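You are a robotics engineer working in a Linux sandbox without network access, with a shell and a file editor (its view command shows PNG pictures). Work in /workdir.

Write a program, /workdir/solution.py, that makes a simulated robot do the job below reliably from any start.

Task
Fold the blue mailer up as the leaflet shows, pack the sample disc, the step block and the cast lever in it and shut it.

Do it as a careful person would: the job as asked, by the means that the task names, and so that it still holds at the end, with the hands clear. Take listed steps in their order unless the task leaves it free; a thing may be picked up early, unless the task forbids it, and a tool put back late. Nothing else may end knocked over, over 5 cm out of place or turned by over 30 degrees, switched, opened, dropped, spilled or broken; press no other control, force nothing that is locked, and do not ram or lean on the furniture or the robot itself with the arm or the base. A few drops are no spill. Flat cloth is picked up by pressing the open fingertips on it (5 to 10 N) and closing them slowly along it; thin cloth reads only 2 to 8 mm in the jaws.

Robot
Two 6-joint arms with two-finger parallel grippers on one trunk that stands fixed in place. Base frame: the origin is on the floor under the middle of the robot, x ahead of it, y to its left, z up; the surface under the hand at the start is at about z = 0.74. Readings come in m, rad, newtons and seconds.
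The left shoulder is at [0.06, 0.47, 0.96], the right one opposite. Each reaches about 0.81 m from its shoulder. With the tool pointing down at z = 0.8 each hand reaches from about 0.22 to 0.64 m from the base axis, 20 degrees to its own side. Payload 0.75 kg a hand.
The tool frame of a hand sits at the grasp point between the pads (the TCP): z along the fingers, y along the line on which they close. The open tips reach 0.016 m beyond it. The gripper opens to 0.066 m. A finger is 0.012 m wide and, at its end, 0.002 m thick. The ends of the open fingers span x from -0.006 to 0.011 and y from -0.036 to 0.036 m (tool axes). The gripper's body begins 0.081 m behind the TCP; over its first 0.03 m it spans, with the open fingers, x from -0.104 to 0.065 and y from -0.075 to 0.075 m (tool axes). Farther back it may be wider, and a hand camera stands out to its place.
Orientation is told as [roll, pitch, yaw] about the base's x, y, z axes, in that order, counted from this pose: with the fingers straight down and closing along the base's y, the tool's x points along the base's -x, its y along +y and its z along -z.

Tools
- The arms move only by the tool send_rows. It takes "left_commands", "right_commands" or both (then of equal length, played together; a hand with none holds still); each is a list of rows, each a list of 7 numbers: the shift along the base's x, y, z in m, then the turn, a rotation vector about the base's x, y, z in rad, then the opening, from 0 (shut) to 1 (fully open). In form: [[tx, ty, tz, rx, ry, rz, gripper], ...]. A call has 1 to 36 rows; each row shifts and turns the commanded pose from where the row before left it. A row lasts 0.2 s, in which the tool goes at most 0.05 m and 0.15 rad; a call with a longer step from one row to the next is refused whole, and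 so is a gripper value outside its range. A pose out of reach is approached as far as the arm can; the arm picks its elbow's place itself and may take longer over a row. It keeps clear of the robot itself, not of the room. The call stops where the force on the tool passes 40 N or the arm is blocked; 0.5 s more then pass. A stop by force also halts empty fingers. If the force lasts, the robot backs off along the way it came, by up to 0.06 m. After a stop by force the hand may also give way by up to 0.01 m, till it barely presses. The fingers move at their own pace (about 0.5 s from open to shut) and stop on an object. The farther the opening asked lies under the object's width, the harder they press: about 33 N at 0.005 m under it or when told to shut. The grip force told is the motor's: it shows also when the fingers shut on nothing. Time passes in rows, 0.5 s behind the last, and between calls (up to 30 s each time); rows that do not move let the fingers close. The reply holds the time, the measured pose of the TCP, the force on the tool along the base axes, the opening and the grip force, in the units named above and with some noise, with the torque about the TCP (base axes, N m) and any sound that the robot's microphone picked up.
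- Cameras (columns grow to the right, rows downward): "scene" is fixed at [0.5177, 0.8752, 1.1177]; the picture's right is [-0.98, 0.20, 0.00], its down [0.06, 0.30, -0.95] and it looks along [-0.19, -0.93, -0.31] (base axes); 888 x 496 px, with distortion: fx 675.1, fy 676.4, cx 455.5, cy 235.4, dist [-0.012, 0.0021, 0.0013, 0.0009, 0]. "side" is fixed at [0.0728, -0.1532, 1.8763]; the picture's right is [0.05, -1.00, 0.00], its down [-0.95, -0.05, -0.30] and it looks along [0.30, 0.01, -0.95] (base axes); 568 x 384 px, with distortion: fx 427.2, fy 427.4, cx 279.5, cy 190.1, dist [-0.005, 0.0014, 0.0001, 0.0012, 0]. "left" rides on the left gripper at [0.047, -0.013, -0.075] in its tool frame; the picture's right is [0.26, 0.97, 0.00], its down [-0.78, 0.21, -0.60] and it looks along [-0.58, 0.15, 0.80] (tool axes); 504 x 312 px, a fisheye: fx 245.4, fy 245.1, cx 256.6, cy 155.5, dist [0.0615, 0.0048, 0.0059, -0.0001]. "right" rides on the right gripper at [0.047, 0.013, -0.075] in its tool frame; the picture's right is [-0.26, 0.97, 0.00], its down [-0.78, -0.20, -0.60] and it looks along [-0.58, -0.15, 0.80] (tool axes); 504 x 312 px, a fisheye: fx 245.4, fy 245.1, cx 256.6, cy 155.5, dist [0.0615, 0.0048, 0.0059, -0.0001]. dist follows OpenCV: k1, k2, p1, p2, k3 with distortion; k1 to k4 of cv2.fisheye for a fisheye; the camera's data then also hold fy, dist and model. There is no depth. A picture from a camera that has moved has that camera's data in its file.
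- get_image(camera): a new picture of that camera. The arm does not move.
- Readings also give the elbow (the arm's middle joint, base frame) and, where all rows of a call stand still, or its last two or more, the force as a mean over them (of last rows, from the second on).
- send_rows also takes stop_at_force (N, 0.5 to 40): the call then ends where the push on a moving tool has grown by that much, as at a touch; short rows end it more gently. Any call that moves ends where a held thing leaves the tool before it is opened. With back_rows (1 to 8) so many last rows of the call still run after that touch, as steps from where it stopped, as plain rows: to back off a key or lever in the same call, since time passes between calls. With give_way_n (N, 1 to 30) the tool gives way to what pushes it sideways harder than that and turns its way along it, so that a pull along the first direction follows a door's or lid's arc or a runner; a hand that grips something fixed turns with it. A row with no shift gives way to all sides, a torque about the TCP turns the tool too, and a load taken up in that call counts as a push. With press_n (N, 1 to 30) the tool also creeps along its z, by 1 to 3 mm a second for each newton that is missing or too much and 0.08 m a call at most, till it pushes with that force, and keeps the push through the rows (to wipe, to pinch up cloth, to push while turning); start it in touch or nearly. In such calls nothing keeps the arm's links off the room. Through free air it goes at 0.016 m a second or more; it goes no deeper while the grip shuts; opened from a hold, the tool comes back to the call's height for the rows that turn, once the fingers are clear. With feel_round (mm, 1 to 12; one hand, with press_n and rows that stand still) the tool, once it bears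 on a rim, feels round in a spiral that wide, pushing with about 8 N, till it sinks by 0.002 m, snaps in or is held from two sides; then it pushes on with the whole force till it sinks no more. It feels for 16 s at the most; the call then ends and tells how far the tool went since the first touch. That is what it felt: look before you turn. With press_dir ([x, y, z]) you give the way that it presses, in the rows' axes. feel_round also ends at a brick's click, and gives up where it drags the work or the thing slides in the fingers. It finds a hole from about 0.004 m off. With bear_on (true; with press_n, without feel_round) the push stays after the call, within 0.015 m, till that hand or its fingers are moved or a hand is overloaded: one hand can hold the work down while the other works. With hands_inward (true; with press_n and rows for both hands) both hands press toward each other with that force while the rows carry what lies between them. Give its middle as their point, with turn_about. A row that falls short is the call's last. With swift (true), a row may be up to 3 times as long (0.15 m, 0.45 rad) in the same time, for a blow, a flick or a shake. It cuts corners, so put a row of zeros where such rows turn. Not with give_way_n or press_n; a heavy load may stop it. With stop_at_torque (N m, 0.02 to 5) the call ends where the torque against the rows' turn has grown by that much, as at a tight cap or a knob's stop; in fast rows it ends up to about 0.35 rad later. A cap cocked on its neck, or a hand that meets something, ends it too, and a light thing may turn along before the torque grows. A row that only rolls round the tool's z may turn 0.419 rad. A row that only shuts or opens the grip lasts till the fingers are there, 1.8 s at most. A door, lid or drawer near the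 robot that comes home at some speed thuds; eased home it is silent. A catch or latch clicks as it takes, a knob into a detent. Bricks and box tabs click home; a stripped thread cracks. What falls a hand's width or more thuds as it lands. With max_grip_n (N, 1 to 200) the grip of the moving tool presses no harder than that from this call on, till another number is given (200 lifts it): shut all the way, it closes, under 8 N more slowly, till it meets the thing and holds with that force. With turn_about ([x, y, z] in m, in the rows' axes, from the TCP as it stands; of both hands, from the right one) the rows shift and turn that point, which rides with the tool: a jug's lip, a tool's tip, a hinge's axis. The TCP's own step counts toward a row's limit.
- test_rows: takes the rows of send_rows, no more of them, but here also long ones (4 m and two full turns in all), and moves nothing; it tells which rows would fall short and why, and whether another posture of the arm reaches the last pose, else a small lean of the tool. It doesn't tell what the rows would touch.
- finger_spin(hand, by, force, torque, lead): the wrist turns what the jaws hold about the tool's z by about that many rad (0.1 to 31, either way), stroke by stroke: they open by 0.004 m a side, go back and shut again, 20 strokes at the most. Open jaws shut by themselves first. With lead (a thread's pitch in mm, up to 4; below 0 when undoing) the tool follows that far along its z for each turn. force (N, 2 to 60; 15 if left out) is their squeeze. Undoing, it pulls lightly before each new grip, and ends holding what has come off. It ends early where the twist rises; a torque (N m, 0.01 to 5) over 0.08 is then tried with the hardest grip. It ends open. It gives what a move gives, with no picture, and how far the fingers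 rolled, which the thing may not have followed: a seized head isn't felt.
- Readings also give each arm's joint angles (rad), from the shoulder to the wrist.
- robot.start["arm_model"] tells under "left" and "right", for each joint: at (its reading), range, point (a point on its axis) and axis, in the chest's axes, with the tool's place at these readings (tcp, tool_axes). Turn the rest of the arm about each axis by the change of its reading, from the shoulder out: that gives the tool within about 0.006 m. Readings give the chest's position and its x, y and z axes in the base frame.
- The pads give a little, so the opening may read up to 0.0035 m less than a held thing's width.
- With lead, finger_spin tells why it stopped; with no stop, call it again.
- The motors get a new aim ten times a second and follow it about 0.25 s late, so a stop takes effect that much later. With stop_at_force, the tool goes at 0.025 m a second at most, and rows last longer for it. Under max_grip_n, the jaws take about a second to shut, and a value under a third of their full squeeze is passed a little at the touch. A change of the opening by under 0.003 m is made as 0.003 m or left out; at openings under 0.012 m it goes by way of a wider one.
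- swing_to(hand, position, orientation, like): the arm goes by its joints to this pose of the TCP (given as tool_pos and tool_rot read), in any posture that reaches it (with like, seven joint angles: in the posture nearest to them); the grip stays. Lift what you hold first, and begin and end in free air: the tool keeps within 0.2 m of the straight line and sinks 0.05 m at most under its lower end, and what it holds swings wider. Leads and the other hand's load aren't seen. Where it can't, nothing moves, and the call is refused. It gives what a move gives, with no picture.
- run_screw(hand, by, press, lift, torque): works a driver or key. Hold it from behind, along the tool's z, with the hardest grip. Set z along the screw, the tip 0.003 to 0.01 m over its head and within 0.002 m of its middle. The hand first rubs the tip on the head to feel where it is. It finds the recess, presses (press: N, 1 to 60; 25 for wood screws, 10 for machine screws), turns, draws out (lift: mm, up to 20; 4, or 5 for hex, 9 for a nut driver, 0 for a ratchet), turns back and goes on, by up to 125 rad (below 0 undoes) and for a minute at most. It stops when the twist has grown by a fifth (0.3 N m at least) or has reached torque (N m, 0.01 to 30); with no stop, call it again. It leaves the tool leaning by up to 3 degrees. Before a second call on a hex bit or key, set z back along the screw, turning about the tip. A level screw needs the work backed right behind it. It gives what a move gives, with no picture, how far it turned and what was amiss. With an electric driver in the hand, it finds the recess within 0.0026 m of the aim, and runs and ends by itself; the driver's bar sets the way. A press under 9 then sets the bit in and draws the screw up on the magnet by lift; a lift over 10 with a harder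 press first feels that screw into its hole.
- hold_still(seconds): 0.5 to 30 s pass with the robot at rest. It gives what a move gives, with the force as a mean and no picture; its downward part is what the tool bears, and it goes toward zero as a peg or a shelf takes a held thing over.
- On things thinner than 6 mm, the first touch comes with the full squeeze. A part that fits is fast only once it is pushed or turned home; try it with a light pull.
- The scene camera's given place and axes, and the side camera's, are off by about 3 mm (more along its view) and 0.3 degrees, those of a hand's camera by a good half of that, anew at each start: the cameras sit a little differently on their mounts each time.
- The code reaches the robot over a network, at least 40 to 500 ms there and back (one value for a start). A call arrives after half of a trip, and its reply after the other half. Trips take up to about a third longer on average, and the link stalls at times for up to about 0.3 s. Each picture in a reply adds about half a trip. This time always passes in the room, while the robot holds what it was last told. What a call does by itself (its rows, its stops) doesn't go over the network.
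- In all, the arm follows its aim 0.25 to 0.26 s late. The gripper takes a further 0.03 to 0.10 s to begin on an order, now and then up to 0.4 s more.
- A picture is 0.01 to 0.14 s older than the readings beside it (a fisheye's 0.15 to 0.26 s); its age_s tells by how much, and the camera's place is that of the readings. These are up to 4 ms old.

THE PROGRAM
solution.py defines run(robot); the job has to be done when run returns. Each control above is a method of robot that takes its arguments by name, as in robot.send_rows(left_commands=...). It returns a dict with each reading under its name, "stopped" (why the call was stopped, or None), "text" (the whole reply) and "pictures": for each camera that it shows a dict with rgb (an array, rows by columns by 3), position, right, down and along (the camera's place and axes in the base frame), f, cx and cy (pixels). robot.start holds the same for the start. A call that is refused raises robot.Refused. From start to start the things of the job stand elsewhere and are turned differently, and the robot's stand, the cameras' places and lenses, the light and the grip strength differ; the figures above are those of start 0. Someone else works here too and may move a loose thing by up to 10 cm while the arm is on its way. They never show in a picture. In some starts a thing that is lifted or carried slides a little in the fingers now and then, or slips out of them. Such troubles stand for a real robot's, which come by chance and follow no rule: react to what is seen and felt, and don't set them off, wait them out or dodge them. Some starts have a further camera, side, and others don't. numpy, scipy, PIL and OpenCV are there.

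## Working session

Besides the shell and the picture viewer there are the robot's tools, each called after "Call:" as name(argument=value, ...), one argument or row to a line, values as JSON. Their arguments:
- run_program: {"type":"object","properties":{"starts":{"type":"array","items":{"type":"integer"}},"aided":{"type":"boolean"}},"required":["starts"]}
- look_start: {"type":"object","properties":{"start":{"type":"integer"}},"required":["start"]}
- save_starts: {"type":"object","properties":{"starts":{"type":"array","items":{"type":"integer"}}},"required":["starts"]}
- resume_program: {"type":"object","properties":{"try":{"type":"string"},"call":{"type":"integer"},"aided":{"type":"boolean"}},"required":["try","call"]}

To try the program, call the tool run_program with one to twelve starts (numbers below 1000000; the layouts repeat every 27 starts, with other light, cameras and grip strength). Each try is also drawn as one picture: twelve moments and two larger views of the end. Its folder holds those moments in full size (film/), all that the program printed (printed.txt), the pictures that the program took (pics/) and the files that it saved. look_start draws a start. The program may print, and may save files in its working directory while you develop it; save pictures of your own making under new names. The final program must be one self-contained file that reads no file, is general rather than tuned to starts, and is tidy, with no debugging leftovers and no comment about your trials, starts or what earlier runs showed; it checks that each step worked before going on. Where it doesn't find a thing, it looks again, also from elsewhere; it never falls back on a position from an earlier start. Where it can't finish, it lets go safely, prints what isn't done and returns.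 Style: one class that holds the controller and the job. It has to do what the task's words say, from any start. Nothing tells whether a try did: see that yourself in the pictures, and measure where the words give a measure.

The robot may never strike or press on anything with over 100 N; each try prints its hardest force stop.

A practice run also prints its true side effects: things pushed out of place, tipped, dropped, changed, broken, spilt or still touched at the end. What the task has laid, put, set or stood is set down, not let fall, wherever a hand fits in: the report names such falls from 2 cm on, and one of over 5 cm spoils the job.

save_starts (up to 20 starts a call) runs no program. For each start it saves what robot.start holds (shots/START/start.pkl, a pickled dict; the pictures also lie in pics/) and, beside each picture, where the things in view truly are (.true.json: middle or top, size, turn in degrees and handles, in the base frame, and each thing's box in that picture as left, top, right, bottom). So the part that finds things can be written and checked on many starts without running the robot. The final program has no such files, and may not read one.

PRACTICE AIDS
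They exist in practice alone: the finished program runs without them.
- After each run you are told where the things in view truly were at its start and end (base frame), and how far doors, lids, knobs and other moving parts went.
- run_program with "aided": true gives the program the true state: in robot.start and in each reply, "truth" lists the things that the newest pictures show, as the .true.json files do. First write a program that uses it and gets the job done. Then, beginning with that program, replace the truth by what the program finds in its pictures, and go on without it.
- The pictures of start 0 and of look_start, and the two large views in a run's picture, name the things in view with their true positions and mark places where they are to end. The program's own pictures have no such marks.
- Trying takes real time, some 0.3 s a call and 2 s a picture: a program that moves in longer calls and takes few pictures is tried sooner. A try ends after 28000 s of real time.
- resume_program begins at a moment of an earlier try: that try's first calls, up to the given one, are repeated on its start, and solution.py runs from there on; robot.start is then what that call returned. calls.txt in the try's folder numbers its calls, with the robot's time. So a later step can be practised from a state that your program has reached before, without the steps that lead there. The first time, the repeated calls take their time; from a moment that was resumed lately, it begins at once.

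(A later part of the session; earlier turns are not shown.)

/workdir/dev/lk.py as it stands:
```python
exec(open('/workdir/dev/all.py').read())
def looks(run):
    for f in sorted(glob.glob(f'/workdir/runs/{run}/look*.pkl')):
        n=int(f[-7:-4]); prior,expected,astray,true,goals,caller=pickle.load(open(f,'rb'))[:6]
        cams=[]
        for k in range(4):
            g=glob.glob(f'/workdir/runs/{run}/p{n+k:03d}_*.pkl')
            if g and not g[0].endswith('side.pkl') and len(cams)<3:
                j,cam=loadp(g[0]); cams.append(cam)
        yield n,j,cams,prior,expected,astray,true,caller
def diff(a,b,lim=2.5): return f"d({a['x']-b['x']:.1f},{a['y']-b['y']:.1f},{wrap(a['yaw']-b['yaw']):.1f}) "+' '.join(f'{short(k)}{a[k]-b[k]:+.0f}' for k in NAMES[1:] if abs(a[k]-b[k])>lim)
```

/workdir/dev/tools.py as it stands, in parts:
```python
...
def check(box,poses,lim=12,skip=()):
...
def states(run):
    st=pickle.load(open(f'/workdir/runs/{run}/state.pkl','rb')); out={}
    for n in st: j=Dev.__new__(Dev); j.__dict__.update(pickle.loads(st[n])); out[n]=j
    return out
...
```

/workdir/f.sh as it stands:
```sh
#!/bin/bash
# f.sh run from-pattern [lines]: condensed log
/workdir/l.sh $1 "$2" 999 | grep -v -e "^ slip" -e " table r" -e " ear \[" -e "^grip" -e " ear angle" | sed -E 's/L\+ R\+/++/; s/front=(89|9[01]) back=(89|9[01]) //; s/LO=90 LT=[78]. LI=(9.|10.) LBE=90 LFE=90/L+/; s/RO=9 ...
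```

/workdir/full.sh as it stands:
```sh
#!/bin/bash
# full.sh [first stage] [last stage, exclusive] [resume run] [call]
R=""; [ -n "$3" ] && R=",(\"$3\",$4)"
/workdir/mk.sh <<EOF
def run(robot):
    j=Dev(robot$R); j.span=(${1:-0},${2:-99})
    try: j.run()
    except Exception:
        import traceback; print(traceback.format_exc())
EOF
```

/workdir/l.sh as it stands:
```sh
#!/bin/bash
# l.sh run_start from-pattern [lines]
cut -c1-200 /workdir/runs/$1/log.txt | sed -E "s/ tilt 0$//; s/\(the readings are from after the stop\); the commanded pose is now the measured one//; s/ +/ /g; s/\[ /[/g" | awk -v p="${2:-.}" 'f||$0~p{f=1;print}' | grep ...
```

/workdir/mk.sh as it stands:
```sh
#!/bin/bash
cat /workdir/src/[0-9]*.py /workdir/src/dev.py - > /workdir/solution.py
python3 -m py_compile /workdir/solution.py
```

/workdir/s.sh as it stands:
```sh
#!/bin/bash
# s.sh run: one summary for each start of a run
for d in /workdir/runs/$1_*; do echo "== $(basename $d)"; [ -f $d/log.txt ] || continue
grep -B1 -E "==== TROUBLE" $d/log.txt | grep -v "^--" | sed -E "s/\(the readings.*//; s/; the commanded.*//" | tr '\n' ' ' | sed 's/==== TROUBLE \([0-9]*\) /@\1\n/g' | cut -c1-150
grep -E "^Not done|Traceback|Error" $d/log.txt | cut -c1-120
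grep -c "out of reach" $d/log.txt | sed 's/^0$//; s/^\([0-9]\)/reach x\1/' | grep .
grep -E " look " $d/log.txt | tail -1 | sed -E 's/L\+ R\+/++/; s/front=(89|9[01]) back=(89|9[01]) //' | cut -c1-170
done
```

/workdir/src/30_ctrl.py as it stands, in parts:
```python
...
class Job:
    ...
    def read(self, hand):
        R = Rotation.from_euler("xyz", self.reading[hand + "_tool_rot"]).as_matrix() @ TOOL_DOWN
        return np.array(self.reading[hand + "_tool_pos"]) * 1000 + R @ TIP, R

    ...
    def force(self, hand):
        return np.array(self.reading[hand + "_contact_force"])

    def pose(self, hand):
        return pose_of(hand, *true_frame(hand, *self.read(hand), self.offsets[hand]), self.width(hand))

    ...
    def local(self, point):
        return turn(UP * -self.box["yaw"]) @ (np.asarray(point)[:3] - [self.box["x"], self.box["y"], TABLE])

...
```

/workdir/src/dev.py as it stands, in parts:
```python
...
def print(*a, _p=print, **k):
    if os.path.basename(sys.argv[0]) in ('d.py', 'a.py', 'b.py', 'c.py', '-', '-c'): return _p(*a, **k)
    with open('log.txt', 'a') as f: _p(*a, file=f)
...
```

```bash
cd /workdir; ./f.sh 087_start4 . 60 150
```

```text
resumed; hands differ by [-0.4 0. -0.1] [0.1 0. -0.3]
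381 look (343,27,-11.0) front=90 back=84 lid=-16 LO=55 LT=44 LI=74 LBE=96 LFE=96 RBE=-39 RFE=-31 [624 0.88 x1] d(4.9,-0.8,-0.0) LT=38 LBE=86 LFE=90
391 wall held r at [-60.6 -62.6 47.7] err [0.7 0.4 -0.2] F [1.2 3.4 -0.3] w 1.7
396 look (345,15,-14.9) front=90 back=85 lid=-16 LO=55 LT=43 LI=74 LBE=96 LFE=96 RBE=-39 RFE=-31 [339 0.91 x1] d(4.8,-0.9,0.1) LFE=90
==== MARK ears 398 t 653.2
400 l at [71.6 123.3 127.7] err [-0.6 1.2 -10.5] F [-6. 0.4 1.6] w 0.0
401 nudged TRUE (340,16,-15.0) front=92 back=92 lid=-8 LO=51 LT=38 LI=71 LBE=88 LW=5 RFE=-32 tilt 2
405 look (344,15,-14.7) front=90 back=94 lid=-15 LO=55 LT=42 LI=73 LBE=96 LFE=96 RBE=-39 RFE=-31 [328 0.93 x1] d(4.4,-0.5,0.3) LFE=90
==== MARK broken 407 t 662.5
 # 411 ['stopped in row 18 (left hand): the held thing left the tool; the commanded pose is now the measured one']
412 l at [-13.8 83.4 10.6] err [0.2 -0.4 0.2] F [1.6 -1.7 -0.7] w 34.0
413 low TRUE (341,15,-16.0) LO=89 LT=51 LI=108 LBE=90 LFE=90 RFE=-32
414 l at [-13.3 94. 8.8] err [0.7 -0.9 -1. ] F [-2.7 3.9 0. ] w 8.7
415 shut TRUE (341,16,-16.0) LO=90 LT=59 LI=121 LBE=90 LFE=90 RFE=-32
90.4 58.7 120.9 tab 91.90 3.84
==== MARK rolled 415 t 678.6
418 16 l at [-16.8 95.4 23.6] err [-3.5 1.4 -2.4] F [0.9 0.6 1. ] w 8.7
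419 l at [-17.6 96.1 21.6] err [-0.8 0.7 4. ] F [5.5 -2.2 -30.9] w 8.7
90.3 61.6 118.1 tab 91.85 3.55 
424 11 l at [-19.7 96.3 28.3] err [0.9 -0.6 2.3] F [0. 1.5 -0.8] w 8.9
425 l at [-19.6 97.2 24. ] err [0.1 0.9 1.7] F [0.8 0.7 -25.4] w 8.9
90.3 61.4 118.3 tab 91.86 3.57 
430 22 l at [-19.9 96.9 28. ] err [1.2 -0.3 2. ] F [-1.8 2.3 1.3] w 8.7
431 l at [-20.3 97.7 26.5] err [-0.5 0.8 4.5] F [4.3 -1.3 -32.1] w 8.7
90.3 61.9 117.8 tab 91.84 3.52 
436 16 l at [-21.5 97.7 27.9] err [-0.5 0.1 1.9] F [1.1 1.6 -0.5] w 8.7
437 l at [-21.3 98.3 26.2] err [0.2 0.6 4.3] F [1.1 1.3 -30. ] w 8.6
90.3 61.8 117.9 tab 91.84 3.53 
folding the left side: the left side's tabs did not click in
==== TROUBLE 440
448 look (326,11,-14.2) lid=-16 LO=90 LT=40 LI=66 LBE=96 LFE=96 RBE=-38 RFE=-31 [584 0.82 x1] d(5.0,-0.5,-0.2) LO=51 LT=31 LI=72 LBE=89 LFE=90
458 wall held r at [-60.8 -63. 47. ] err [0.2 0. -0.9] F [-0.4 -0.8 -3.9] w 1.7
462 look (347,15,-14.9) front=90 back=88 lid=-16 LO=90 LT=40 LI=66 LBE=96 LFE=96 RBE=-38 RFE=-31 [310 0.87 x1] d(4.8,0.3,0.1) LI=72 LFE=90
==== MARK ears 464 t 742.6
==== MARK broken 464 t 742.6
467 l at [-15.7 85.2 9.2] err [-1.7 1.4 -1.3] F [2.1 -2.3 -2.2] w 33.4
468 low TRUE (342,15,-15.0) front=90 back=87 LO=89 LT=51 LI=111 LBE=90 LFE=90 RFE=-32
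469 l at [-16.5 93.7 5.5] err [-2.5 -1.2 -4.3] F [-3.2 4.1 0.3] w 8.7
470 shut TRUE (341,16,-15.0) front=90 back=87 LO=90 LT=58 LI=121 LBE=90 LFE=90 RFE=-32
90.4 58.5 121.0 tab 91.79 3.86
==== MARK rolled 470 t 756.3
473 16 l at [-16.4 94.4 25.9] err [0.1 0.7 -0.1] F [-1.8 2. 0.8] w 9.1
474 l at [-16.9 95.3 20.3] err [-0.6 0.9 0.4] F [-0.5 1.7 -25.4] w 9.1
90.3 61.5 118.2 tab 91.86 3.56 
479 11 l at [-17.6 95. 29.3] err [0.1 -0.3 3.3] F [-1.3 3.5 0.1] w 8.9
480 l at [-17.7 96. 24.9] err [-0.2 1. 1.6] F [1. 0.6 -29.2] w 8.9
90.3 61.9 117.8 tab 91.84 3.52 
485 22 l at [-19.5 96.2 27.5] err [-0.7 0.2 1.5] F [-3.6 4.4 0.5] w 8.9
486 l at [-20.2 97.2 23.6] err [-0.7 1. 2.1] F [0.6 1.1 -29.2] w 8.9
90.3 62.2 117.5 tab 91.82 3.49 
491 16 l at [-21.4 97. 28.6] err [0.5 -0.5 2.6] F [-2.5 4.2 -0.9] w 8.9
492 l at [-23.2 97.8 26.4] err [-1.8 0.9 3.7] F [3.7 -0.8 -28.8] w 8.9
90.3 61.8 117.9 tab 91.84 3.53 
folding the left side: the left side's tabs did not click in
==== TROUBLE 495
503 look (328,14,-13.9) front=90 back=87 lid=-16 LO=56 LT=44 LI=73 LBE=96 LFE=96 RBE=-37 RFE=-31 [612 0.88 x1] d(5.1,-0.9,0.1) LO=51 LT=31 LBE=88 LFE=
514 wall held r at [-63. -64. 46.7] err [-1.7 -1. -1.2] F [0. -2.2 -0.6] w 1.7
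518 look (345,16,-14.8) front=90 back=87 lid=-16 LO=56 LT=43 LI=73 LBE=96 LFE=96 RBE=-37 RFE=-32 [346 0.92 x1] d(5.3,-0.1,0.2) LFE=89
==== MARK ears 520 t 822.2
==== MARK broken 520 t 822.2
```

```bash
cd /workdir; ./full.sh
```

```text
(no output)
```

Call:
run_program(
  starts=[0,5,7,8,9,10],
  aided=true,
)

```text
start 0: the program ran to its end; ended at 1192 s after 734 calls; force stops 0; side effects: none; picture: runs/088_start0/film.png
truly, at the start (base frame, m): blue mailer middle [0.281, 0.065, 0.741], turned -86.0 degrees; sample disc middle [0.59, 0.192, 0.748], turned -117.0 degrees; blue mailer inside top [0.285, 0.065, 0.743], turned -86.0 degrees; step block middle [0.525, 0.305, 0.748], turned -134.0 degrees; cast lever middle [0.506, -0.288, 0.748], turned 172.0 degrees; blue mailer left lid wing middle [0.463, 0.191, 0.741], turned to 0.0 degrees (shut 90.0, open 0.0); blue mailer left back ear middle [0.366, 0.194, 0.741], turned to 0.0 degrees (shut 90.0, open 0.0); blue mailer right wall top middle [0.294, -0.106, 0.741], turned to 0.0 degrees (shut 90.0, open 0.0); blue mailer right inner wall middle [0.297, -0.143, 0.741], turned to 0.0 degrees (shut 90.0, open 0.0); blue mailer left inner wall middle [0.266, 0.272, 0.741], turned to 0.0 degrees (shut 90.0, open 0.0); blue mailer right outer wall middle [0.291, -0.068, 0.741], turned to 0.0 degrees (shut 90.0, open 0.0); blue mailer left wall top middle [0.268, 0.235, 0.741], turned to 0.0 degrees (shut 90.0, open 0.0); blue mailer right back ear middle [0.385, -0.051, 0.741], turned to 0.0 degrees (shut 90.0, open 0.0); blue mailer left outer wall middle [0.271, 0.197, 0.741], turned to 0.0 degrees (shut 90.0, open 0.0); blue mailer right front ear middle [0.196, -0.065,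 0.741], turned to -0.0 degrees (shut 90.0, open 0.0); blue mailer lid middle [0.471, 0.079, 0.741], turned to -0.0 degrees (shut 90.0, open 0.0)
truly, at the end (base frame, m): blue mailer middle [0.324, -0.059, 0.741], turned -76.0 degrees; step block middle [0.322, -0.01, 0.751], turned -167.0 degrees; cast lever middle [0.346, -0.108, 0.751], turned 13.0 degrees; blue mailer right wall top middle [0.347, -0.151, 0.811], turned to 81.1 degrees (shut 90.0, open 0.0); blue mailer right outer wall middle [0.348, -0.154, 0.776], turned to 89.7 degrees (shut 90.0, open 0.0); blue mailer right inner wall middle [0.346, -0.147, 0.778], turned to 98.2 degrees (shut 90.0, open 0.0); blue mailer right lid wing middle [0.345, -0.14, 0.783], turned to 97.2 degrees (shut 90.0, open 0.0); blue mailer lid middle [0.325, -0.058, 0.808], turned to 91.2 degrees (shut 90.0, open 0.0); blue mailer front wall middle [0.264, -0.073, 0.776], turned to 89.3 degrees (shut 90.0, open 0.0); blue mailer tuck flap middle [0.267, -0.073, 0.775], turned to 88.4 degrees (shut 90.0, open 0.0); blue mailer left wall top middle [0.302, 0.034, 0.811], turned to 83.5 degrees (shut 90.0, open 0.0); blue mailer back wall middle [0.383, -0.044, 0.776], turned to 91.0 degrees (shut 90.0, open 0.0); blue mailer left outer wall middle [0.301, 0.037, 0.776], turned to 89.6 degrees (shut 90.0, open 0.0); blue mailer left inner wall middle [0.302, 0.03, 0.777], turned to 95.9 degrees (shut 90.0, open 0.0); blue mailer left lid wing middle [0.305, 0.023, 0.783], turned to 96.8 degrees (shut 90.0, open 0.0)
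truly, parts that move: blue mailer left lid wing turns from 90 (shut) to 0 (open) degrees: 0 at the start, 0 to 167.8 on the way, 96.8 at the end; blue mailer left back ear turns from 90 (shut) to 0 (open) degrees: 0 at the start, -76.3 to 155.3 on the way, 89.6 at the end; blue mailer right wall top turns from 90 (shut) to 0 (open) degrees: 0 at the start, -0.1 to 98.5 on the way, 81.1 at the end; blue mailer right inner wall turns from 90 (shut) to 0 (open) degrees: 0 at the start, -0.1 to 106.3 on the way, 98.2 at the end; blue mailer left inner wall turns from 90 (shut) to 0 (open) degrees: 0 at the start, -0.1 to 101.4 on the way, 95.9 at the end; blue mailer right outer wall turns from 90 (shut) to 0 (open) degrees: 0 at the start, 0 to 90.3 on the way, 89.7 at the end; blue mailer left wall top turns from 90 (shut) to 0 (open) degrees: 0 at the start, -0.1 to 98.6 on the way, 83.5 at the end; blue mailer right back ear turns from 90 (shut) to 0 (open) degrees: 0 at the start, -76.3 to 153.9 on the way, 89.6 at the end

start 5: the program ran to its end; ended at 1351 s after 742 calls; force stops 1, the hardest at 40 N; side effects: none; picture: runs/088_start5/film.png
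truly, at the start (base frame, m): blue mailer middle [0.252, -0.059, 0.741], turned -108.0 degrees; sample disc middle [0.588, 0.117, 0.748], turned -151.0 degrees; blue mailer inside top [0.256, -0.06, 0.743], turned -108.0 degrees; step block middle [0.39, 0.221, 0.748], turned 66.0 degrees; cast lever middle [0.37, -0.346, 0.748], turned 21.0 degrees; blue mailer right lid wing middle [0.4, -0.224, 0.741], turned to 0.0 degrees (shut 90.0, open 0.0); blue mailer lid middle [0.434, -0.117, 0.741], turned to -0.0 degrees (shut 90.0, open 0.0); blue mailer right back ear middle [0.305, -0.204, 0.741], turned to 0.0 degrees (shut 90.0, open 0.0); blue mailer back wall middle [0.344, -0.088, 0.741], turned to -0.0 degrees (shut 90.0, open 0.0); blue mailer tuck flap middle [0.52, -0.144, 0.741], turned to -0.0 degrees (shut 90.0, open 0.0); blue mailer left inner wall middle [0.315, 0.139, 0.741], turned to 0.0 degrees (shut 90.0, open 0.0); blue mailer left wall top middle [0.304, 0.104, 0.741], turned to 0.0 degrees (shut 90.0, open 0.0); blue mailer right outer wall middle [0.212, -0.186, 0.741], turned to 0.0 degrees (shut 90.0, open 0.0); blue mailer left outer wall middle [0.293, 0.068, 0.741], turned to 0.0 degrees (shut 90.0, open 0.0); blue mailer left lid wing middle [0.468, -0.009, 0.741], turned to 0.0 degrees (shut 90.0, open 0.0); blue mailer right wall top middle [0.2, -0.222, 0.741], turned to 0.0 degrees (shut 90.0, open 0.0)
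truly, at the end (base frame, m): blue mailer middle [0.331, -0.053, 0.741], turned -78.0 degrees; step block middle [0.33, -0.005, 0.751], turned -168.0 degrees; cast lever middle [0.348, -0.103, 0.751], turned -167.0 degrees; blue mailer right wall top middle [0.351, -0.146, 0.811], turned to 80.1 degrees (shut 90.0, open 0.0); blue mailer right outer wall middle [0.352, -0.149, 0.776], turned to 89.7 degrees (shut 90.0, open 0.0); blue mailer right inner wall middle [0.35, -0.142, 0.778], turned to 99.2 degrees (shut 90.0, open 0.0); blue mailer right lid wing middle [0.349, -0.134, 0.783], turned to 97.7 degrees (shut 90.0, open 0.0); blue mailer lid middle [0.331, -0.053, 0.808], turned to 91.1 degrees (shut 90.0, open 0.0); blue mailer left wall top middle [0.311, 0.04, 0.811], turned to 82.3 degrees (shut 90.0, open 0.0); blue mailer front wall middle [0.27, -0.066, 0.776], turned to 89.2 degrees (shut 90.0, open 0.0); blue mailer tuck flap middle [0.273, -0.065, 0.775], turned to 88.5 degrees (shut 90.0, open 0.0); blue mailer left outer wall middle [0.31, 0.043, 0.776], turned to 89.7 degrees (shut 90.0, open 0.0); blue mailer left inner wall middle [0.311, 0.036, 0.777], turned to 97.1 degrees (shut 90.0, open 0.0); leaflet middle [0.653, -0.439, 0.873], turned -91.0 degrees; blue mailer left lid wing middle [0.314, 0.029, 0.783], turned to 97.0 degrees (shut 90.0, open 0.0); blue mailer back wall middle [0.39, -0.04, 0.776], turned to 91.1 degrees (shut 90.0, open 0.0)
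truly, parts that move: blue mailer right lid wing turns from 90 (shut) to 0 (open) degrees: 0 at the start, 0 to 168.4 on the way, 97.7 at the end; blue mailer lid turns from 90 (shut) to 0 (open) degrees: -0 at the start, -40.9 to 91.1 on the way, 91.1 at the end; blue mailer right back ear turns from 90 (shut) to 0 (open) degrees: 0 at the start, -75.3 to 157.1 on the way, 89.6 at the end; blue mailer back wall turns from 90 (shut) to 0 (open) degrees: -0 at the start, -0 to 161.3 on the way, 91.1 at the end; blue mailer tuck flap turns from 90 (shut) to 0 (open) degrees: -0 at the start, -1 to 114.8 on the way, 88.5 at the end; blue mailer left inner wall turns from 90 (shut) to 0 (open) degrees: 0 at the start, -0.1 to 101.3 on the way, 97.1 at the end; blue mailer left wall top turns from 90 (shut) to 0 (open) degrees: 0 at the start, 0 to 98.4 on the way, 82.3 at the end; blue mailer right outer wall turns from 90 (shut) to 0 (open) degrees: 0 at the start, 0 to 90.3 on the way, 89.7 at the end

start 7: the program ran to its end; ended at 1299 s after 688 calls; force stops 0; side effects: none; picture: runs/088_start7/film.png
truly, at the start (base frame, m): blue mailer middle [0.324, -0.132, 0.741], turned -108.0 degrees; sample disc middle [0.52, 0.239, 0.748], turned 123.0 degrees; blue mailer inside top [0.328, -0.134, 0.743], turned -108.0 degrees; step block middle [0.422, 0.277, 0.748], turned 173.0 degrees; cast lever middle [0.446, -0.361, 0.748], turned 120.0 degrees; blue mailer left inner wall middle [0.389, 0.065, 0.741], turned to 0.0 degrees (shut 90.0, open 0.0); blue mailer left wall top middle [0.378, 0.03, 0.741], turned to 0.0 degrees (shut 90.0, open 0.0); blue mailer left front ear middle [0.273, 0.014, 0.741], turned to -0.0 degrees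 (shut 90.0, open 0.0); blue mailer left outer wall middle [0.366, -0.006, 0.741], turned to 0.0 degrees (shut 90.0, open 0.0); blue mailer right back ear middle [0.376, -0.278, 0.741], turned to 0.0 degrees (shut 90.0, open 0.0); blue mailer right lid wing middle [0.47, -0.299, 0.741], turned to 0.0 degrees (shut 90.0, open 0.0); blue mailer left back ear middle [0.452, -0.045, 0.741], turned to 0.0 degrees (shut 90.0, open 0.0); blue mailer back wall middle [0.416, -0.162, 0.741], turned to -0.0 degrees (shut 90.0, open 0.0); blue mailer right outer wall middle [0.283, -0.259, 0.741], turned to 0.0 degrees (shut 90.0, open 0.0); blue mailer right wall top middle [0.271, -0.295, 0.741], turned to 0.0 degrees (shut 90.0, open 0.0); blue mailer lid middle [0.505, -0.192, 0.741], turned to -0.0 degrees (shut 90.0, open 0.0)
truly, at the end (base frame, m): blue mailer middle [0.343, -0.053, 0.741], turned -75.0 degrees; sample disc middle [0.334, -0.058, 0.751], turned -177.0 degrees; blue mailer inside top [0.347, -0.052, 0.743], turned -75.0 degrees; step block middle [0.341, -0.007, 0.751], turned -165.0 degrees; blue mailer right wall top middle [0.368, -0.145, 0.811], turned to 81.8 degrees (shut 90.0, open 0.0); blue mailer right outer wall middle [0.369, -0.148, 0.776], turned to 89.7 degrees (shut 90.0, open 0.0); blue mailer right inner wall middle [0.367, -0.141, 0.777], turned to 97.5 degrees (shut 90.0, open 0.0); blue mailer right lid wing middle [0.366, -0.133, 0.783], turned to 98.2 degrees (shut 90.0, open 0.0); blue mailer lid middle [0.343, -0.053, 0.808], turned to 91.1 degrees (shut 90.0, open 0.0); blue mailer front wall middle [0.283, -0.069, 0.776], turned to 89.3 degrees (shut 90.0, open 0.0); blue mailer tuck flap middle [0.286, -0.069, 0.775], turned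 to 88.5 degrees (shut 90.0, open 0.0); blue mailer left wall top middle [0.318, 0.039, 0.811], turned to 82.3 degrees (shut 90.0, open 0.0); blue mailer left outer wall middle [0.317, 0.042, 0.776], turned to 89.7 degrees (shut 90.0, open 0.0); blue mailer left inner wall middle [0.319, 0.035, 0.777], turned to 97.1 degrees (shut 90.0, open 0.0); blue mailer left lid wing middle [0.322, 0.028, 0.783], turned to 97.3 degrees (shut 90.0, open 0.0); blue mailer back wall middle [0.402, -0.037, 0.776], turned to 91.1 degrees (shut 90.0, open 0.0)
truly, parts that move: blue mailer left inner wall turns from 90 (shut) to 0 (open) degrees: 0 at the start, -0.1 to 99.9 on the way, 97.1 at the end; blue mailer left wall top turns from 90 (shut) to 0 (open) degrees: 0 at the start, 0 to 98.2 on the way, 82.3 at the end; blue mailer left front ear turns from 90 (shut) to 0 (open) degrees: -0 at the start, -60.8 to 156.8 on the way, 89.6 at the end; blue mailer left outer wall turns from 90 (shut) to 0 (open) degrees: 0 at the start, 0 to 90.3 on the way, 89.7 at the end; blue mailer right back ear turns from 90 (shut) to 0 (open) degrees: 0 at the start, -77 to 158.6 on the way, 89.6 at the end; blue mailer right lid wing turns from 90 (shut) to 0 (open) degrees: 0 at the start, 0 to 169.1 on the way, 98.2 at the end; blue mailer left back ear turns from 90 (shut) to 0 (open) degrees: 0 at the start, -77 to 150.8 on the way, 89.6 at the end; blue mailer back wall turns from 90 (shut) to 0 (open) degrees: -0 at the start, -0 to 161.9 on the way, 91.1 at the end

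start 8: the program ran to its end; ended at 1276 s after 692 calls; force stops 0; side effects: none; picture: runs/088_start8/film.png
truly, at the start (base frame, m): blue mailer middle [0.247, -0.051, 0.741], turned -115.0 degrees; sample disc middle [0.463, 0.166, 0.748], turned 7.0 degrees; blue mailer inside top [0.251, -0.053, 0.743], turned -115.0 degrees; step block middle [0.544, 0.302, 0.748], turned 166.0 degrees; cast lever middle [0.422, -0.314, 0.748], turned -87.0 degrees; blue mailer lid middle [0.42, -0.132, 0.741], turned to -0.0 degrees (shut 90.0, open 0.0); blue mailer back wall middle [0.334, -0.092, 0.741], turned to -0.0 degrees (shut 90.0, open 0.0); blue mailer right lid wing middle [0.372, -0.234, 0.741], turned to 0.0 degrees (shut 90.0, open 0.0); blue mailer tuck flap middle [0.502, -0.171, 0.741], turned to -0.0 degrees (shut 90.0, open 0.0); blue mailer right back ear middle [0.281, -0.202, 0.741], turned to 0.0 degrees (shut 90.0, open 0.0); blue mailer left lid wing middle [0.468, -0.03, 0.741], turned to 0.0 degrees (shut 90.0, open 0.0); blue mailer left back ear middle [0.385, 0.02, 0.741], turned to 0.0 degrees (shut 90.0, open 0.0); blue mailer left inner wall middle [0.336, 0.137, 0.741], turned to 0.0 degrees (shut 90.0, open 0.0); blue mailer left wall top middle [0.32, 0.104, 0.741], turned to 0.0 degrees (shut 90.0, open 0.0); blue mailer left outer wall middle [0.304, 0.069, 0.741], turned to 0.0 degrees (shut 90.0, open 0.0); blue mailer right outer wall middle [0.191, -0.171, 0.741], turned to 0.0 degrees (shut 90.0, open 0.0)
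truly, at the end (base frame, m): blue mailer middle [0.332, -0.059, 0.741], turned -72.0 degrees; sample disc middle [0.322, -0.063, 0.751], turned 30.0 degrees; step block middle [0.325, -0.014, 0.751], turned 18.0 degrees; cast lever middle [0.359, -0.106, 0.751], turned -163.0 degrees; blue mailer right wall top middle [0.362, -0.149, 0.811], turned to 80.9 degrees (shut 90.0, open 0.0); blue mailer right outer wall middle [0.363, -0.153, 0.776], turned to 89.7 degrees (shut 90.0, open 0.0); blue mailer right inner wall middle [0.361, -0.146, 0.778], turned to 98.4 degrees (shut 90.0, open 0.0); blue mailer right lid wing middle [0.359, -0.138, 0.783], turned to 98.9 degrees (shut 90.0, open 0.0); blue mailer lid middle [0.332, -0.059, 0.808], turned to 91.2 degrees (shut 90.0, open 0.0); blue mailer front wall middle [0.273, -0.079, 0.776], turned to 89.3 degrees (shut 90.0, open 0.0); blue mailer tuck flap middle [0.276, -0.078, 0.775], turned to 88.4 degrees (shut 90.0, open 0.0); blue mailer left wall top middle [0.302, 0.031, 0.811], turned to 81.3 degrees (shut 90.0, open 0.0); leaflet middle [0.653, -0.407, 0.873], turned -99.0 degrees; blue mailer left outer wall middle [0.301, 0.034, 0.776], turned to 89.7 degrees (shut 90.0, open 0.0); blue mailer back wall middle [0.39, -0.04, 0.776], turned to 91.0 degrees (shut 90.0, open 0.0); blue mailer left inner wall middle [0.303, 0.028, 0.778], turned to 98.0 degrees (shut 90.0, open 0.0)
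truly, parts that move: blue mailer lid turns from 90 (shut) to 0 (open) degrees: -0 at the start, -45.7 to 91.5 on the way, 91.2 at the end; blue mailer back wall turns from 90 (shut) to 0 (open) degrees: -0 at the start, -0 to 161.9 on the way, 91 at the end; blue mailer right lid wing turns from 90 (shut) to 0 (open) degrees: 0 at the start, 0 to 170.4 on the way, 98.9 at the end; blue mailer tuck flap turns from 90 (shut) to 0 (open) degrees: -0 at the start, -0.9 to 114.7 on the way, 88.4 at the end; blue mailer right back ear turns from 90 (shut) to 0 (open) degrees: 0 at the start, -77 to 159.8 on the way, 89.6 at the end; blue mailer left lid wing turns from 90 (shut) to 0 (open) degrees: 0 at the start, 0 to 168 on the way, 97.6 at the end; blue mailer left back ear turns from 90 (shut) to 0 (open) degrees: 0 at the start, -77 to 151.9 on the way, 89.6 at the end; blue mailer left inner wall turns from 90 (shut) to 0 (open) degrees: 0 at the start, -0.1 to 110.6 on the way, 98 at the end

start 9: the program ran to its end; ended at 1285 s after 683 calls; force stops 0; side effects: none; picture: runs/088_start9/film.png
truly, at the start (base frame, m): blue mailer middle [0.341, 0.126, 0.741], turned -117.0 degrees; sample disc middle [0.515, 0.252, 0.748], turned 23.0 degrees; blue mailer inside top [0.344, 0.124, 0.743], turned -117.0 degrees; step block middle [0.62, 0.249, 0.748], turned 154.0 degrees; cast lever middle [0.48, -0.261, 0.748], turned 33.0 degrees; blue mailer left inner wall middle [0.436, 0.311, 0.741], turned to 0.0 degrees (shut 90.0, open 0.0); blue mailer left wall top middle [0.419, 0.278, 0.741], turned to 0.0 degrees (shut 90.0, open 0.0); blue mailer left outer wall middle [0.402, 0.244, 0.741], turned to 0.0 degrees (shut 90.0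, open 0.0); blue mailer right back ear middle [0.368, -0.026, 0.741], turned to 0.0 degrees (shut 90.0, open 0.0); blue mailer left front ear middle [0.313, 0.279, 0.741], turned to -0.0 degrees (shut 90.0, open 0.0); blue mailer right inner wall middle [0.245, -0.059, 0.741], turned to 0.0 degrees (shut 90.0, open 0.0); blue mailer right wall top middle [0.262, -0.025, 0.741], turned to 0.0 degrees (shut 90.0, open 0.0); blue mailer right outer wall middle [0.28, 0.008, 0.741], turned to 0.0 degrees (shut 90.0, open 0.0); blue mailer right lid wing middle [0.458, -0.062, 0.741], turned to 0.0 degrees (shut 90.0, open 0.0); blue mailer left back ear middle [0.481, 0.192, 0.741], turned to 0.0 degrees (shut 90.0, open 0.0); blue mailer back wall middle [0.426, 0.082, 0.741], turned to -0.0 degrees (shut 90.0, open 0.0)
truly, at the end (base frame, m): blue mailer middle [0.334, -0.056, 0.741], turned -78.0 degrees; sample disc middle [0.323, -0.054, 0.751], turned -67.0 degrees; step block middle [0.333, -0.003, 0.751], turned 11.0 degrees; cast lever middle [0.351, -0.105, 0.751], turned -170.0 degrees; blue mailer right wall top middle [0.354, -0.149, 0.811], turned to 81.4 degrees (shut 90.0, open 0.0); blue mailer right outer wall middle [0.355, -0.152, 0.776], turned to 89.7 degrees (shut 90.0, open 0.0); blue mailer right inner wall middle [0.354, -0.145, 0.778], turned to 97.9 degrees (shut 90.0, open 0.0); blue mailer right lid wing middle [0.353, -0.137, 0.783], turned to 97.9 degrees (shut 90.0, open 0.0); blue mailer lid middle [0.335, -0.056, 0.808], turned to 91.2 degrees (shut 90.0, open 0.0); blue mailer front wall middle [0.274, -0.069, 0.776], turned to 89.4 degrees (shut 90.0, open 0.0); blue mailer tuck flap middle [0.277, -0.069, 0.775], turned to 88.4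 degrees (shut 90.0, open 0.0); blue mailer left wall top middle [0.314, 0.037, 0.811], turned to 82.6 degrees (shut 90.0, open 0.0); blue mailer left outer wall middle [0.313, 0.04, 0.776], turned to 89.6 degrees (shut 90.0, open 0.0); blue mailer left inner wall middle [0.315, 0.033, 0.777], turned to 96.8 degrees (shut 90.0, open 0.0); blue mailer back wall middle [0.394, -0.043, 0.776], turned to 91.0 degrees (shut 90.0, open 0.0); blue mailer left lid wing middle [0.317, 0.026, 0.783], turned to 98.1 degrees (shut 90.0, open 0.0)
truly, parts that move: blue mailer left inner wall turns from 90 (shut) to 0 (open) degrees: 0 at the start, 0 to 108 on the way, 96.8 at the end; blue mailer left wall top turns from 90 (shut) to 0 (open) degrees: 0 at the start, 0 to 98.5 on the way, 82.6 at the end; blue mailer left outer wall turns from 90 (shut) to 0 (open) degrees: 0 at the start, 0 to 90.3 on the way, 89.6 at the end; blue mailer right back ear turns from 90 (shut) to 0 (open) degrees: 0 at the start, -76 to 154.3 on the way, 89.6 at the end; blue mailer left front ear turns from 90 (shut) to 0 (open) degrees: -0 at the start, -74 to 156.9 on the way, 89.6 at the end; blue mailer right inner wall turns from 90 (shut) to 0 (open) degrees: 0 at the start, -0.2 to 100.1 on the way, 97.9 at the end; blue mailer right wall top turns from 90 (shut) to 0 (open) degrees: 0 at the start, -0.2 to 98.7 on the way, 81.4 at the end; blue mailer right outer wall turns from 90 (shut) to 0 (open) degrees: 0 at the start, 0 to 90.3 on the way, 89.7 at the end

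start 10: the program ran to its end; ended at 1543 s after 824 calls; force stops 3, the hardest at 40 N; side effects: none; picture: runs/088_start10/film.png
truly, at the start (base frame, m): blue mailer middle [0.344, 0.008, 0.741], turned -93.0 degrees; sample disc middle [0.569, 0.255, 0.748], turned -180.0 degrees; blue mailer inside top [0.348, 0.007, 0.743], turned -93.0 degrees; step block middle [0.594, 0.43, 0.748], turned 9.0 degrees; cast lever middle [0.533, -0.218, 0.748], turned -68.0 degrees; blue mailer right outer wall middle [0.338, -0.125, 0.741], turned to 0.0 degrees (shut 90.0, open 0.0); blue mailer right wall top middle [0.336, -0.163, 0.741], turned to 0.0 degrees (shut 90.0, open 0.0); blue mailer left inner wall middle [0.354, 0.215, 0.741], turned to 0.0 degrees (shut 90.0, open 0.0); blue mailer right back ear middle [0.433, -0.119, 0.741], turned to 0.0 degrees (shut 90.0, open 0.0); blue mailer right front ear middle [0.244, -0.11, 0.741], turned to -0.0 degrees (shut 90.0, open 0.0); blue mailer back wall middle [0.44, 0.003, 0.741], turned to -0.0 degrees (shut 90.0, open 0.0); blue mailer right inner wall middle [0.334, -0.2, 0.741], turned to 0.0 degrees (shut 90.0, open 0.0); blue mailer front wall middle [0.249, 0.012, 0.741], turned to 0.0 degrees (shut 90.0, open 0.0); blue mailer left wall top middle [0.352, 0.178, 0.741], turned to 0.0 degrees (shut 90.0, open 0.0); blue mailer left back ear middle [0.445, 0.125, 0.741], turned to 0.0 degrees (shut 90.0, open 0.0); blue mailer right lid wing middle [0.53, -0.114, 0.741], turned to 0.0 degrees (shut 90.0, open 0.0)
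truly, at the end (base frame, m): blue mailer middle [0.341, -0.059, 0.741], turned -73.0 degrees; sample disc middle [0.33, -0.061, 0.751], turned 72.0 degrees; blue mailer inside top [0.345, -0.058, 0.743], turned -73.0 degrees; step block middle [0.335, -0.011, 0.751], turned 16.0 degrees; cast lever middle [0.367, -0.102, 0.751], turned 18.0 degrees; blue mailer right wall top middle [0.368, -0.15, 0.811], turned to 81.8 degrees (shut 90.0, open 0.0); blue mailer right outer wall middle [0.369, -0.153, 0.776], turned to 89.7 degrees (shut 90.0, open 0.0); blue mailer right inner wall middle [0.367, -0.147, 0.777], turned to 97.5 degrees (shut 90.0, open 0.0); blue mailer right lid wing middle [0.366, -0.139, 0.783], turned to 97.2 degrees (shut 90.0, open 0.0); blue mailer lid middle [0.341, -0.059, 0.808], turned to 91.2 degrees (shut 90.0, open 0.0); blue mailer front wall middle [0.282, -0.077, 0.776], turned to 89.3 degrees (shut 90.0, open 0.0); blue mailer tuck flap middle [0.284, -0.076, 0.775], turned to 88.4 degrees (shut 90.0, open 0.0); blue mailer left wall top middle [0.313, 0.032, 0.811], turned to 79.6 degrees (shut 90.0, open 0.0); blue mailer left outer wall middle [0.312, 0.035, 0.776], turned to 89.7 degrees (shut 90.0, open 0.0); blue mailer back wall middle [0.399, -0.041, 0.776], turned to 91.0 degrees (shut 90.0, open 0.0); blue mailer left inner wall middle [0.314, 0.028, 0.778], turned to 99.7 degrees (shut 90.0, open 0.0)
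truly, parts that move: blue mailer right outer wall turns from 90 (shut) to 0 (open) degrees: 0 at the start, 0 to 90.3 on the way, 89.7 at the end; blue mailer right wall top turns from 90 (shut) to 0 (open) degrees: 0 at the start, -0.2 to 98.8 on the way, 81.8 at the end; blue mailer left inner wall turns from 90 (shut) to 0 (open) degrees: 0 at the start, -0.1 to 112.2 on the way, 99.7 at the end; blue mailer right back ear turns from 90 (shut) to 0 (open) degrees: 0 at the start, -77.4 to 152.1 on the way, 89.6 at the end; blue mailer right front ear turns from 90 (shut) to 0 (open) degrees: -0 at the start, -23.6 to 155.4 on the way, 89.6 at the end; blue mailer back wall turns from 90 (shut) to 0 (open) degrees: -0 at the start, -0 to 162 on the way, 91 at the end; blue mailer right inner wall turns from 90 (shut) to 0 (open) degrees: 0 at the start, -0.2 to 104 on the way, 97.5 at the end; blue mailer front wall turns from 90 (shut) to 0 (open) degrees: 0 at the start, 0 to 144.9 on the way, 89.3 at the end
```

```bash
cd /workdir; ./s.sh 088
```

```text
== 088_start0
reach x1
732 look (328,-61,13.8) front=92 back=90 lid=91 tuck=89 L+ LW=96 R+ RW=100 [790 0.86 x1] d(4.1,-1.8,-0.2) 
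== 088_start10
clearing the table: stopped in row 16 (left hand): the held thing left the tool @72
raising the front wall: stopped in row 5 (left hand): the force on the tool passed its limit at 40 N  @190
raising the front wall: stopped in row 12 (left hand): the force on the tool passed its limit at 40 N  @234
raising the front wall: stopped in row 12 (left hand): the force on the tool passed its limit at 40 N  @263
822 look (342,-60,16.6) lid=89 tuck=87 L+ LW=101 R+ RW=121 [762 0.95 x1] d(1.3,-0.5,-0.4) RW=97
== 088_start5
raising the front wall: stopped in row 5 (left hand): the force on the tool passed its limit at 40 N  @181
740 look (329,-52,11.7) front=92 back=90 lid=90 tuck=89 L+ LW=97 R+ RW=96 [832 0.87 x1] d(-1.8,1.2,-0.3) 
== 088_start7
686 look (340,-53,14.7) lid=88 tuck=88 L+ LW=101 R+ RW=98 [807 0.88 x1] d(-3.1,-0.4,-0.3) 
== 088_start8
clearing the table: stopped in row 6 (left hand): the held thing left the tool @91
690 look (338,-61,18.5) lid=89 tuck=87 L+ LW=100 R+ RW=100 [793 0.95 x1] d(5.8,-2.2,0.5) 
== 088_start9
reach x1
681 look (335,-52,12.3) front=92 back=90 lid=89 tuck=87 L+ LW=98 R+ RW=101 [793 0.90 x1] d(1.5,3.9,0.3) 
```

```bash
cd /workdir; ./l.sh 088_start10 "MARK clearing" 60 | cut -c1-170 | awk '/MARK raising the front/{print; exit} {print}'; echo; ./l.sh 088_start5 "MARK clearing" 60 | cut -c1-170 | awk '/MARK raising the front/{print; exit} {print}' | tail -22
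```

```text
==== MARK clearing the table 129 t 223.6
130 look (347,7,-2.8) [881 0.97 x1] d(2.6,-0.7,0.2) 
138 l at [-52.3 189.5 2.7] err [2.5 -0.3 1.7] F [-5.5 -0.4 -9.1] w 0.0
138 r at [79.6 4.7 2.3] err [0.7 -3.4 1.3] F [3.6 7.7 -8.9] w 0.0
143 look (336,76,53.3) [701 0.95 x1] d(2.6,0.9,0.3) 
151 l at [99. 10.8 2.4] err [-2.6 0.3 1.4] F [-3.9 2. -9.1] w 0.0
151 r at [-33.7 -173.6 2.3] err [-2. -2.1 1.3] F [5.8 -3.8 -6.3] w 0.0
156 look (366,41,78.0) [715 0.95 x1] d(2.6,0.8,-0.0) 
164 l at [133. -23.3 2. ] err [6. -0.8 1. ] F [2.8 2.8 -9.9] w 0.0
164 r at [-89.6 -80.1 2.3] err [0.4 3.9 1.3] F [5.3 -5.1 -7.8] w 0.0
169 look (377,49,82.3) [729 0.96 x1] d(2.9,0.7,0.3) 
180 look (378,47,82.4) [444 0.95 x1] d(2.8,0.4,0.4) 
188 table r at [-109.1 24.7 19.8] err [0. 0. 0.] F [6.1 -3.5 -9.8] w 65.9
189 slid r at [-102. 40.8 20. ] err [-0.9 0.1 0.1] F [10.1 4.6 -6.9] w 65.9
 slip [0.9 15.8 -1. ] [1.4 10.8 -0.7]
 # 190 ['stopped in row 5 (left hand): the force on the tool passed its limit at 40 N ']
raising the front wall: stopped in row 5 (left hand): the force on the tool passed its limit at 40 N 
==== TROUBLE 190
198 look (379,53,81.9) [727 0.96 x1] d(2.3,0.1,-0.1) 
204 look (379,54,81.9) [722 0.96 x1] d(2.2,0.6,-0.1) 
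214 look (381,51,82.0) [440 0.95 x1] d(2.7,0.5,0.0) 
221 table r at [-109.4 24. 19.4] err [0. 0. 0.] F [6.1 -2.8 -8.6] w 65.9
222 slid r at [-103.1 36.8 19.9] err [-1.6 -3.5 0.5] F [5.1 6.1 -0.5] w 65.9
 slip [-0.2 11.8 -1. ] [1.5 10.8 -0.7]
223 lift r at [-55.2 50. 75.2] err [16.3 13.1 4.1] F [3.4 -2.1 -1.5] w 65.9
223 TRUE (382,58,82.0) front=17
223 l at [20.9 28.4 3.3] err [-2.3 -3.7 0.2] F [-4.2 -0.3 -9.4] w 0.0
228 look (384,58,81.5) front=17 [398 0.96 x1] d(2.4,0.0,-0.5) 
 # 234 ['stopped in row 12 (left hand): the force on the tool passed its limit at 40 N ']
raising the front wall: stopped in row 12 (left hand): the force on the tool passed its limit at 40 N 
==== TROUBLE 234
242 look (392,95,80.3) front=48 LFE=2 RFE=15 [675 0.90 x1] d(2.8,-0.3,0.3) LFE=-6
257 look (393,93,80.5) front=50 LFE=2 RFE=15 [448 0.92 x1] d(3.1,0.2,-0.5) front=78 LFE=-6 RFE=-6
 # 263 ['stopped in row 12 (left hand): the force on the tool passed its limit at 40 N ']
raising the front wall: stopped in row 12 (left hand): the force on the tool passed its limit at 40 N 
==== TROUBLE 263
271 look (398,112,80.3) front=82 LFE=-9 RFE=-10 [720 0.91 x1] d(2.9,0.3,0.3) 
==== MARK raising the front wall 276 t 463.1

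171 look (379,46,82.8) [469 0.96 x1] d(-1.2,3.3,-0.2) 
179 table r at [-108.4 24.2 19.9] err [0. 0. 0.] F [5.6 -2.6 -7.4] w 66.1
180 slid r at [-103.1 40.1 19.6] err [-2.7 0.2 -0.4] F [9.5 3.7 -9.4] w 66.1
 slip [-0.3 15.1 -1.3] [1.4 10.8 -0.7]
 # 181 ['stopped in row 5 (left hand): the force on the tool passed its limit at 40 N ']
raising the front wall: stopped in row 5 (left hand): the force on the tool passed its limit at 40 N 
==== TROUBLE 181
189 look (380,52,82.0) [721 0.95 x1] d(-1.6,3.1,0.0) 
195 look (380,52,82.0) [718 0.95 x1] d(-1.6,3.2,0.0) 
209 look (382,51,82.1) [469 0.96 x1] d(-1.2,2.5,0.1) 
219 table r at [-107.6 21.9 20.1] err [0. 0. 0.] F [7.6 -3.8 -9.8] w 66.1
220 slid r at [-100.8 39.9 19.5] err [-1.2 1.9 -0.6] F [10. 3.1 -6.2] w 66.1
 slip [2. 14.9 -1.4] [1.5 10.8 -0.7]
221 lift r at [-53.3 46.8 77.3] err [16. 6.9 6.6] F [4.1 -1.3 0.1] w 66.1
221 TRUE (389,57,82.0) front=15
221 l at [21.1 24.5 1.8] err [0.5 -4.9 -0.3] F [-5.2 -0.5 -12.6] w 0.0
226 look (387,59,81.6) front=15 [418 0.95 x1] d(-2.0,1.9,-0.4) 
234 r at [-15.1 27.8 19.6] err [-3.3 -2.2 -9.9] F [0.7 1.2 -12.3] w 0.0
234 l at [12.4 28.3 1.7] err [1.1 -5.1 -0.4] F [-2.8 -0.7 -14.3] w 0.0
236 max TRUE (390,58,82.0) front=159 LFE=-72 RFE=-72
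243 look (388,61,81.9) front=97 LFE=-43 RFE=-43 [813 0.94 x1] d(-1.9,2.8,-0.1) 
==== MARK raising the front wall 245 t 414.0
```

```bash
cd /workdir; grep -E "^ *(188|189|190|232|233|234|259|260|261|262|263) " runs/088_start10/calls.txt | cut -c1-420; cat > /tmp/a.py <<'EOF'
exec(open('/workdir/dev/ev.py').read())
S=states('088_start10')
for n in (187,188,189,190,232,233,234,262,263):
    j=S[n]; r=j.reading
    print(n, 'L',j.local(j.pose('left')), j.force('left'), np.array(r['left_ft_torque'])*10, 'R', j.local(j.pose('right')), j.force('right'))
print(check(S[262].box,S[262].goal,10))
EOF
python3 /tmp/a.py
```

```text
188 321.7 s send_rows
189 323.7 s send_rows
190 325.6 s send_rows
232 392.6 s send_rows
233 394.2 s send_rows
234 398.0 s send_rows
259 431.9 s get_image
260 438.2 s send_rows
261 439.3 s send_rows
262 440.9 s send_rows
263 444.5 s send_rows
187 L [20.9 28.7  2.9] [-3.2  5.4 20.1] [-1.   2.  -1.3] R [-110.5   25.4   19.6] [-1.5 -2.8  3.4]
188 L [21.  28.7  2.8] [-4.6  4.8 19.9] [-1.1  1.8 -1. ] R [-109.1   24.7   19.8] [-4.3 -5.6  9.8]
189 L [21.  28.7  2.8] [-4.6  6.6 21.7] [-0.5  1.8 -1.2] R [-102.    40.8   20. ] [  3.2 -10.6   6.9]
190 L [18.5 27.8  5.2] [ 0.9 -0.4 -0.1] [ 0.4 -0.6  0.2] R [-99.   36.7  23.2] [0.8 1.3 0. ]
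232 L [13.5 31.   3.2] [-2.   0.8 11.6] [-0.8 -0.2  0.2] R [-161.9   28.5   11. ] [-1.8 -1.6  2.3]
233 L [13.6 31.   3.1] [-2.1  1.8 11.8] [-0.7  0.1  0.4] R [-121.7   28.8    2.1] [-3.9 -6.   2.9]
234 L [12.6 29.4  6.6] [-0.4 -0.1  1.2] [-0.2  0.1  0.2] R [-17.8  23.7  31.1] [0.9 0.8 2.6]
262 L [20.4 29.   2.8] [-3.4  3.7 16.3] [-0.7  1.6 -0.9] R [-109.3   30.4   29.2] [ 0.5  0.3 -0.8]
263 L [19.3 28.   6.6] [-0.8  0.4  0.7] [-0.2  0.5  0.5] R [-19.9  31.3  30. ] [2.4 1.5 3.6]
[l R404 u48 r-63 p36 r27] f+1/base:-1 f+1/table:2 f-1/base:0 f-1/table:3 [r R410 u48 r99 p22 r-32] f+1/front:6
```

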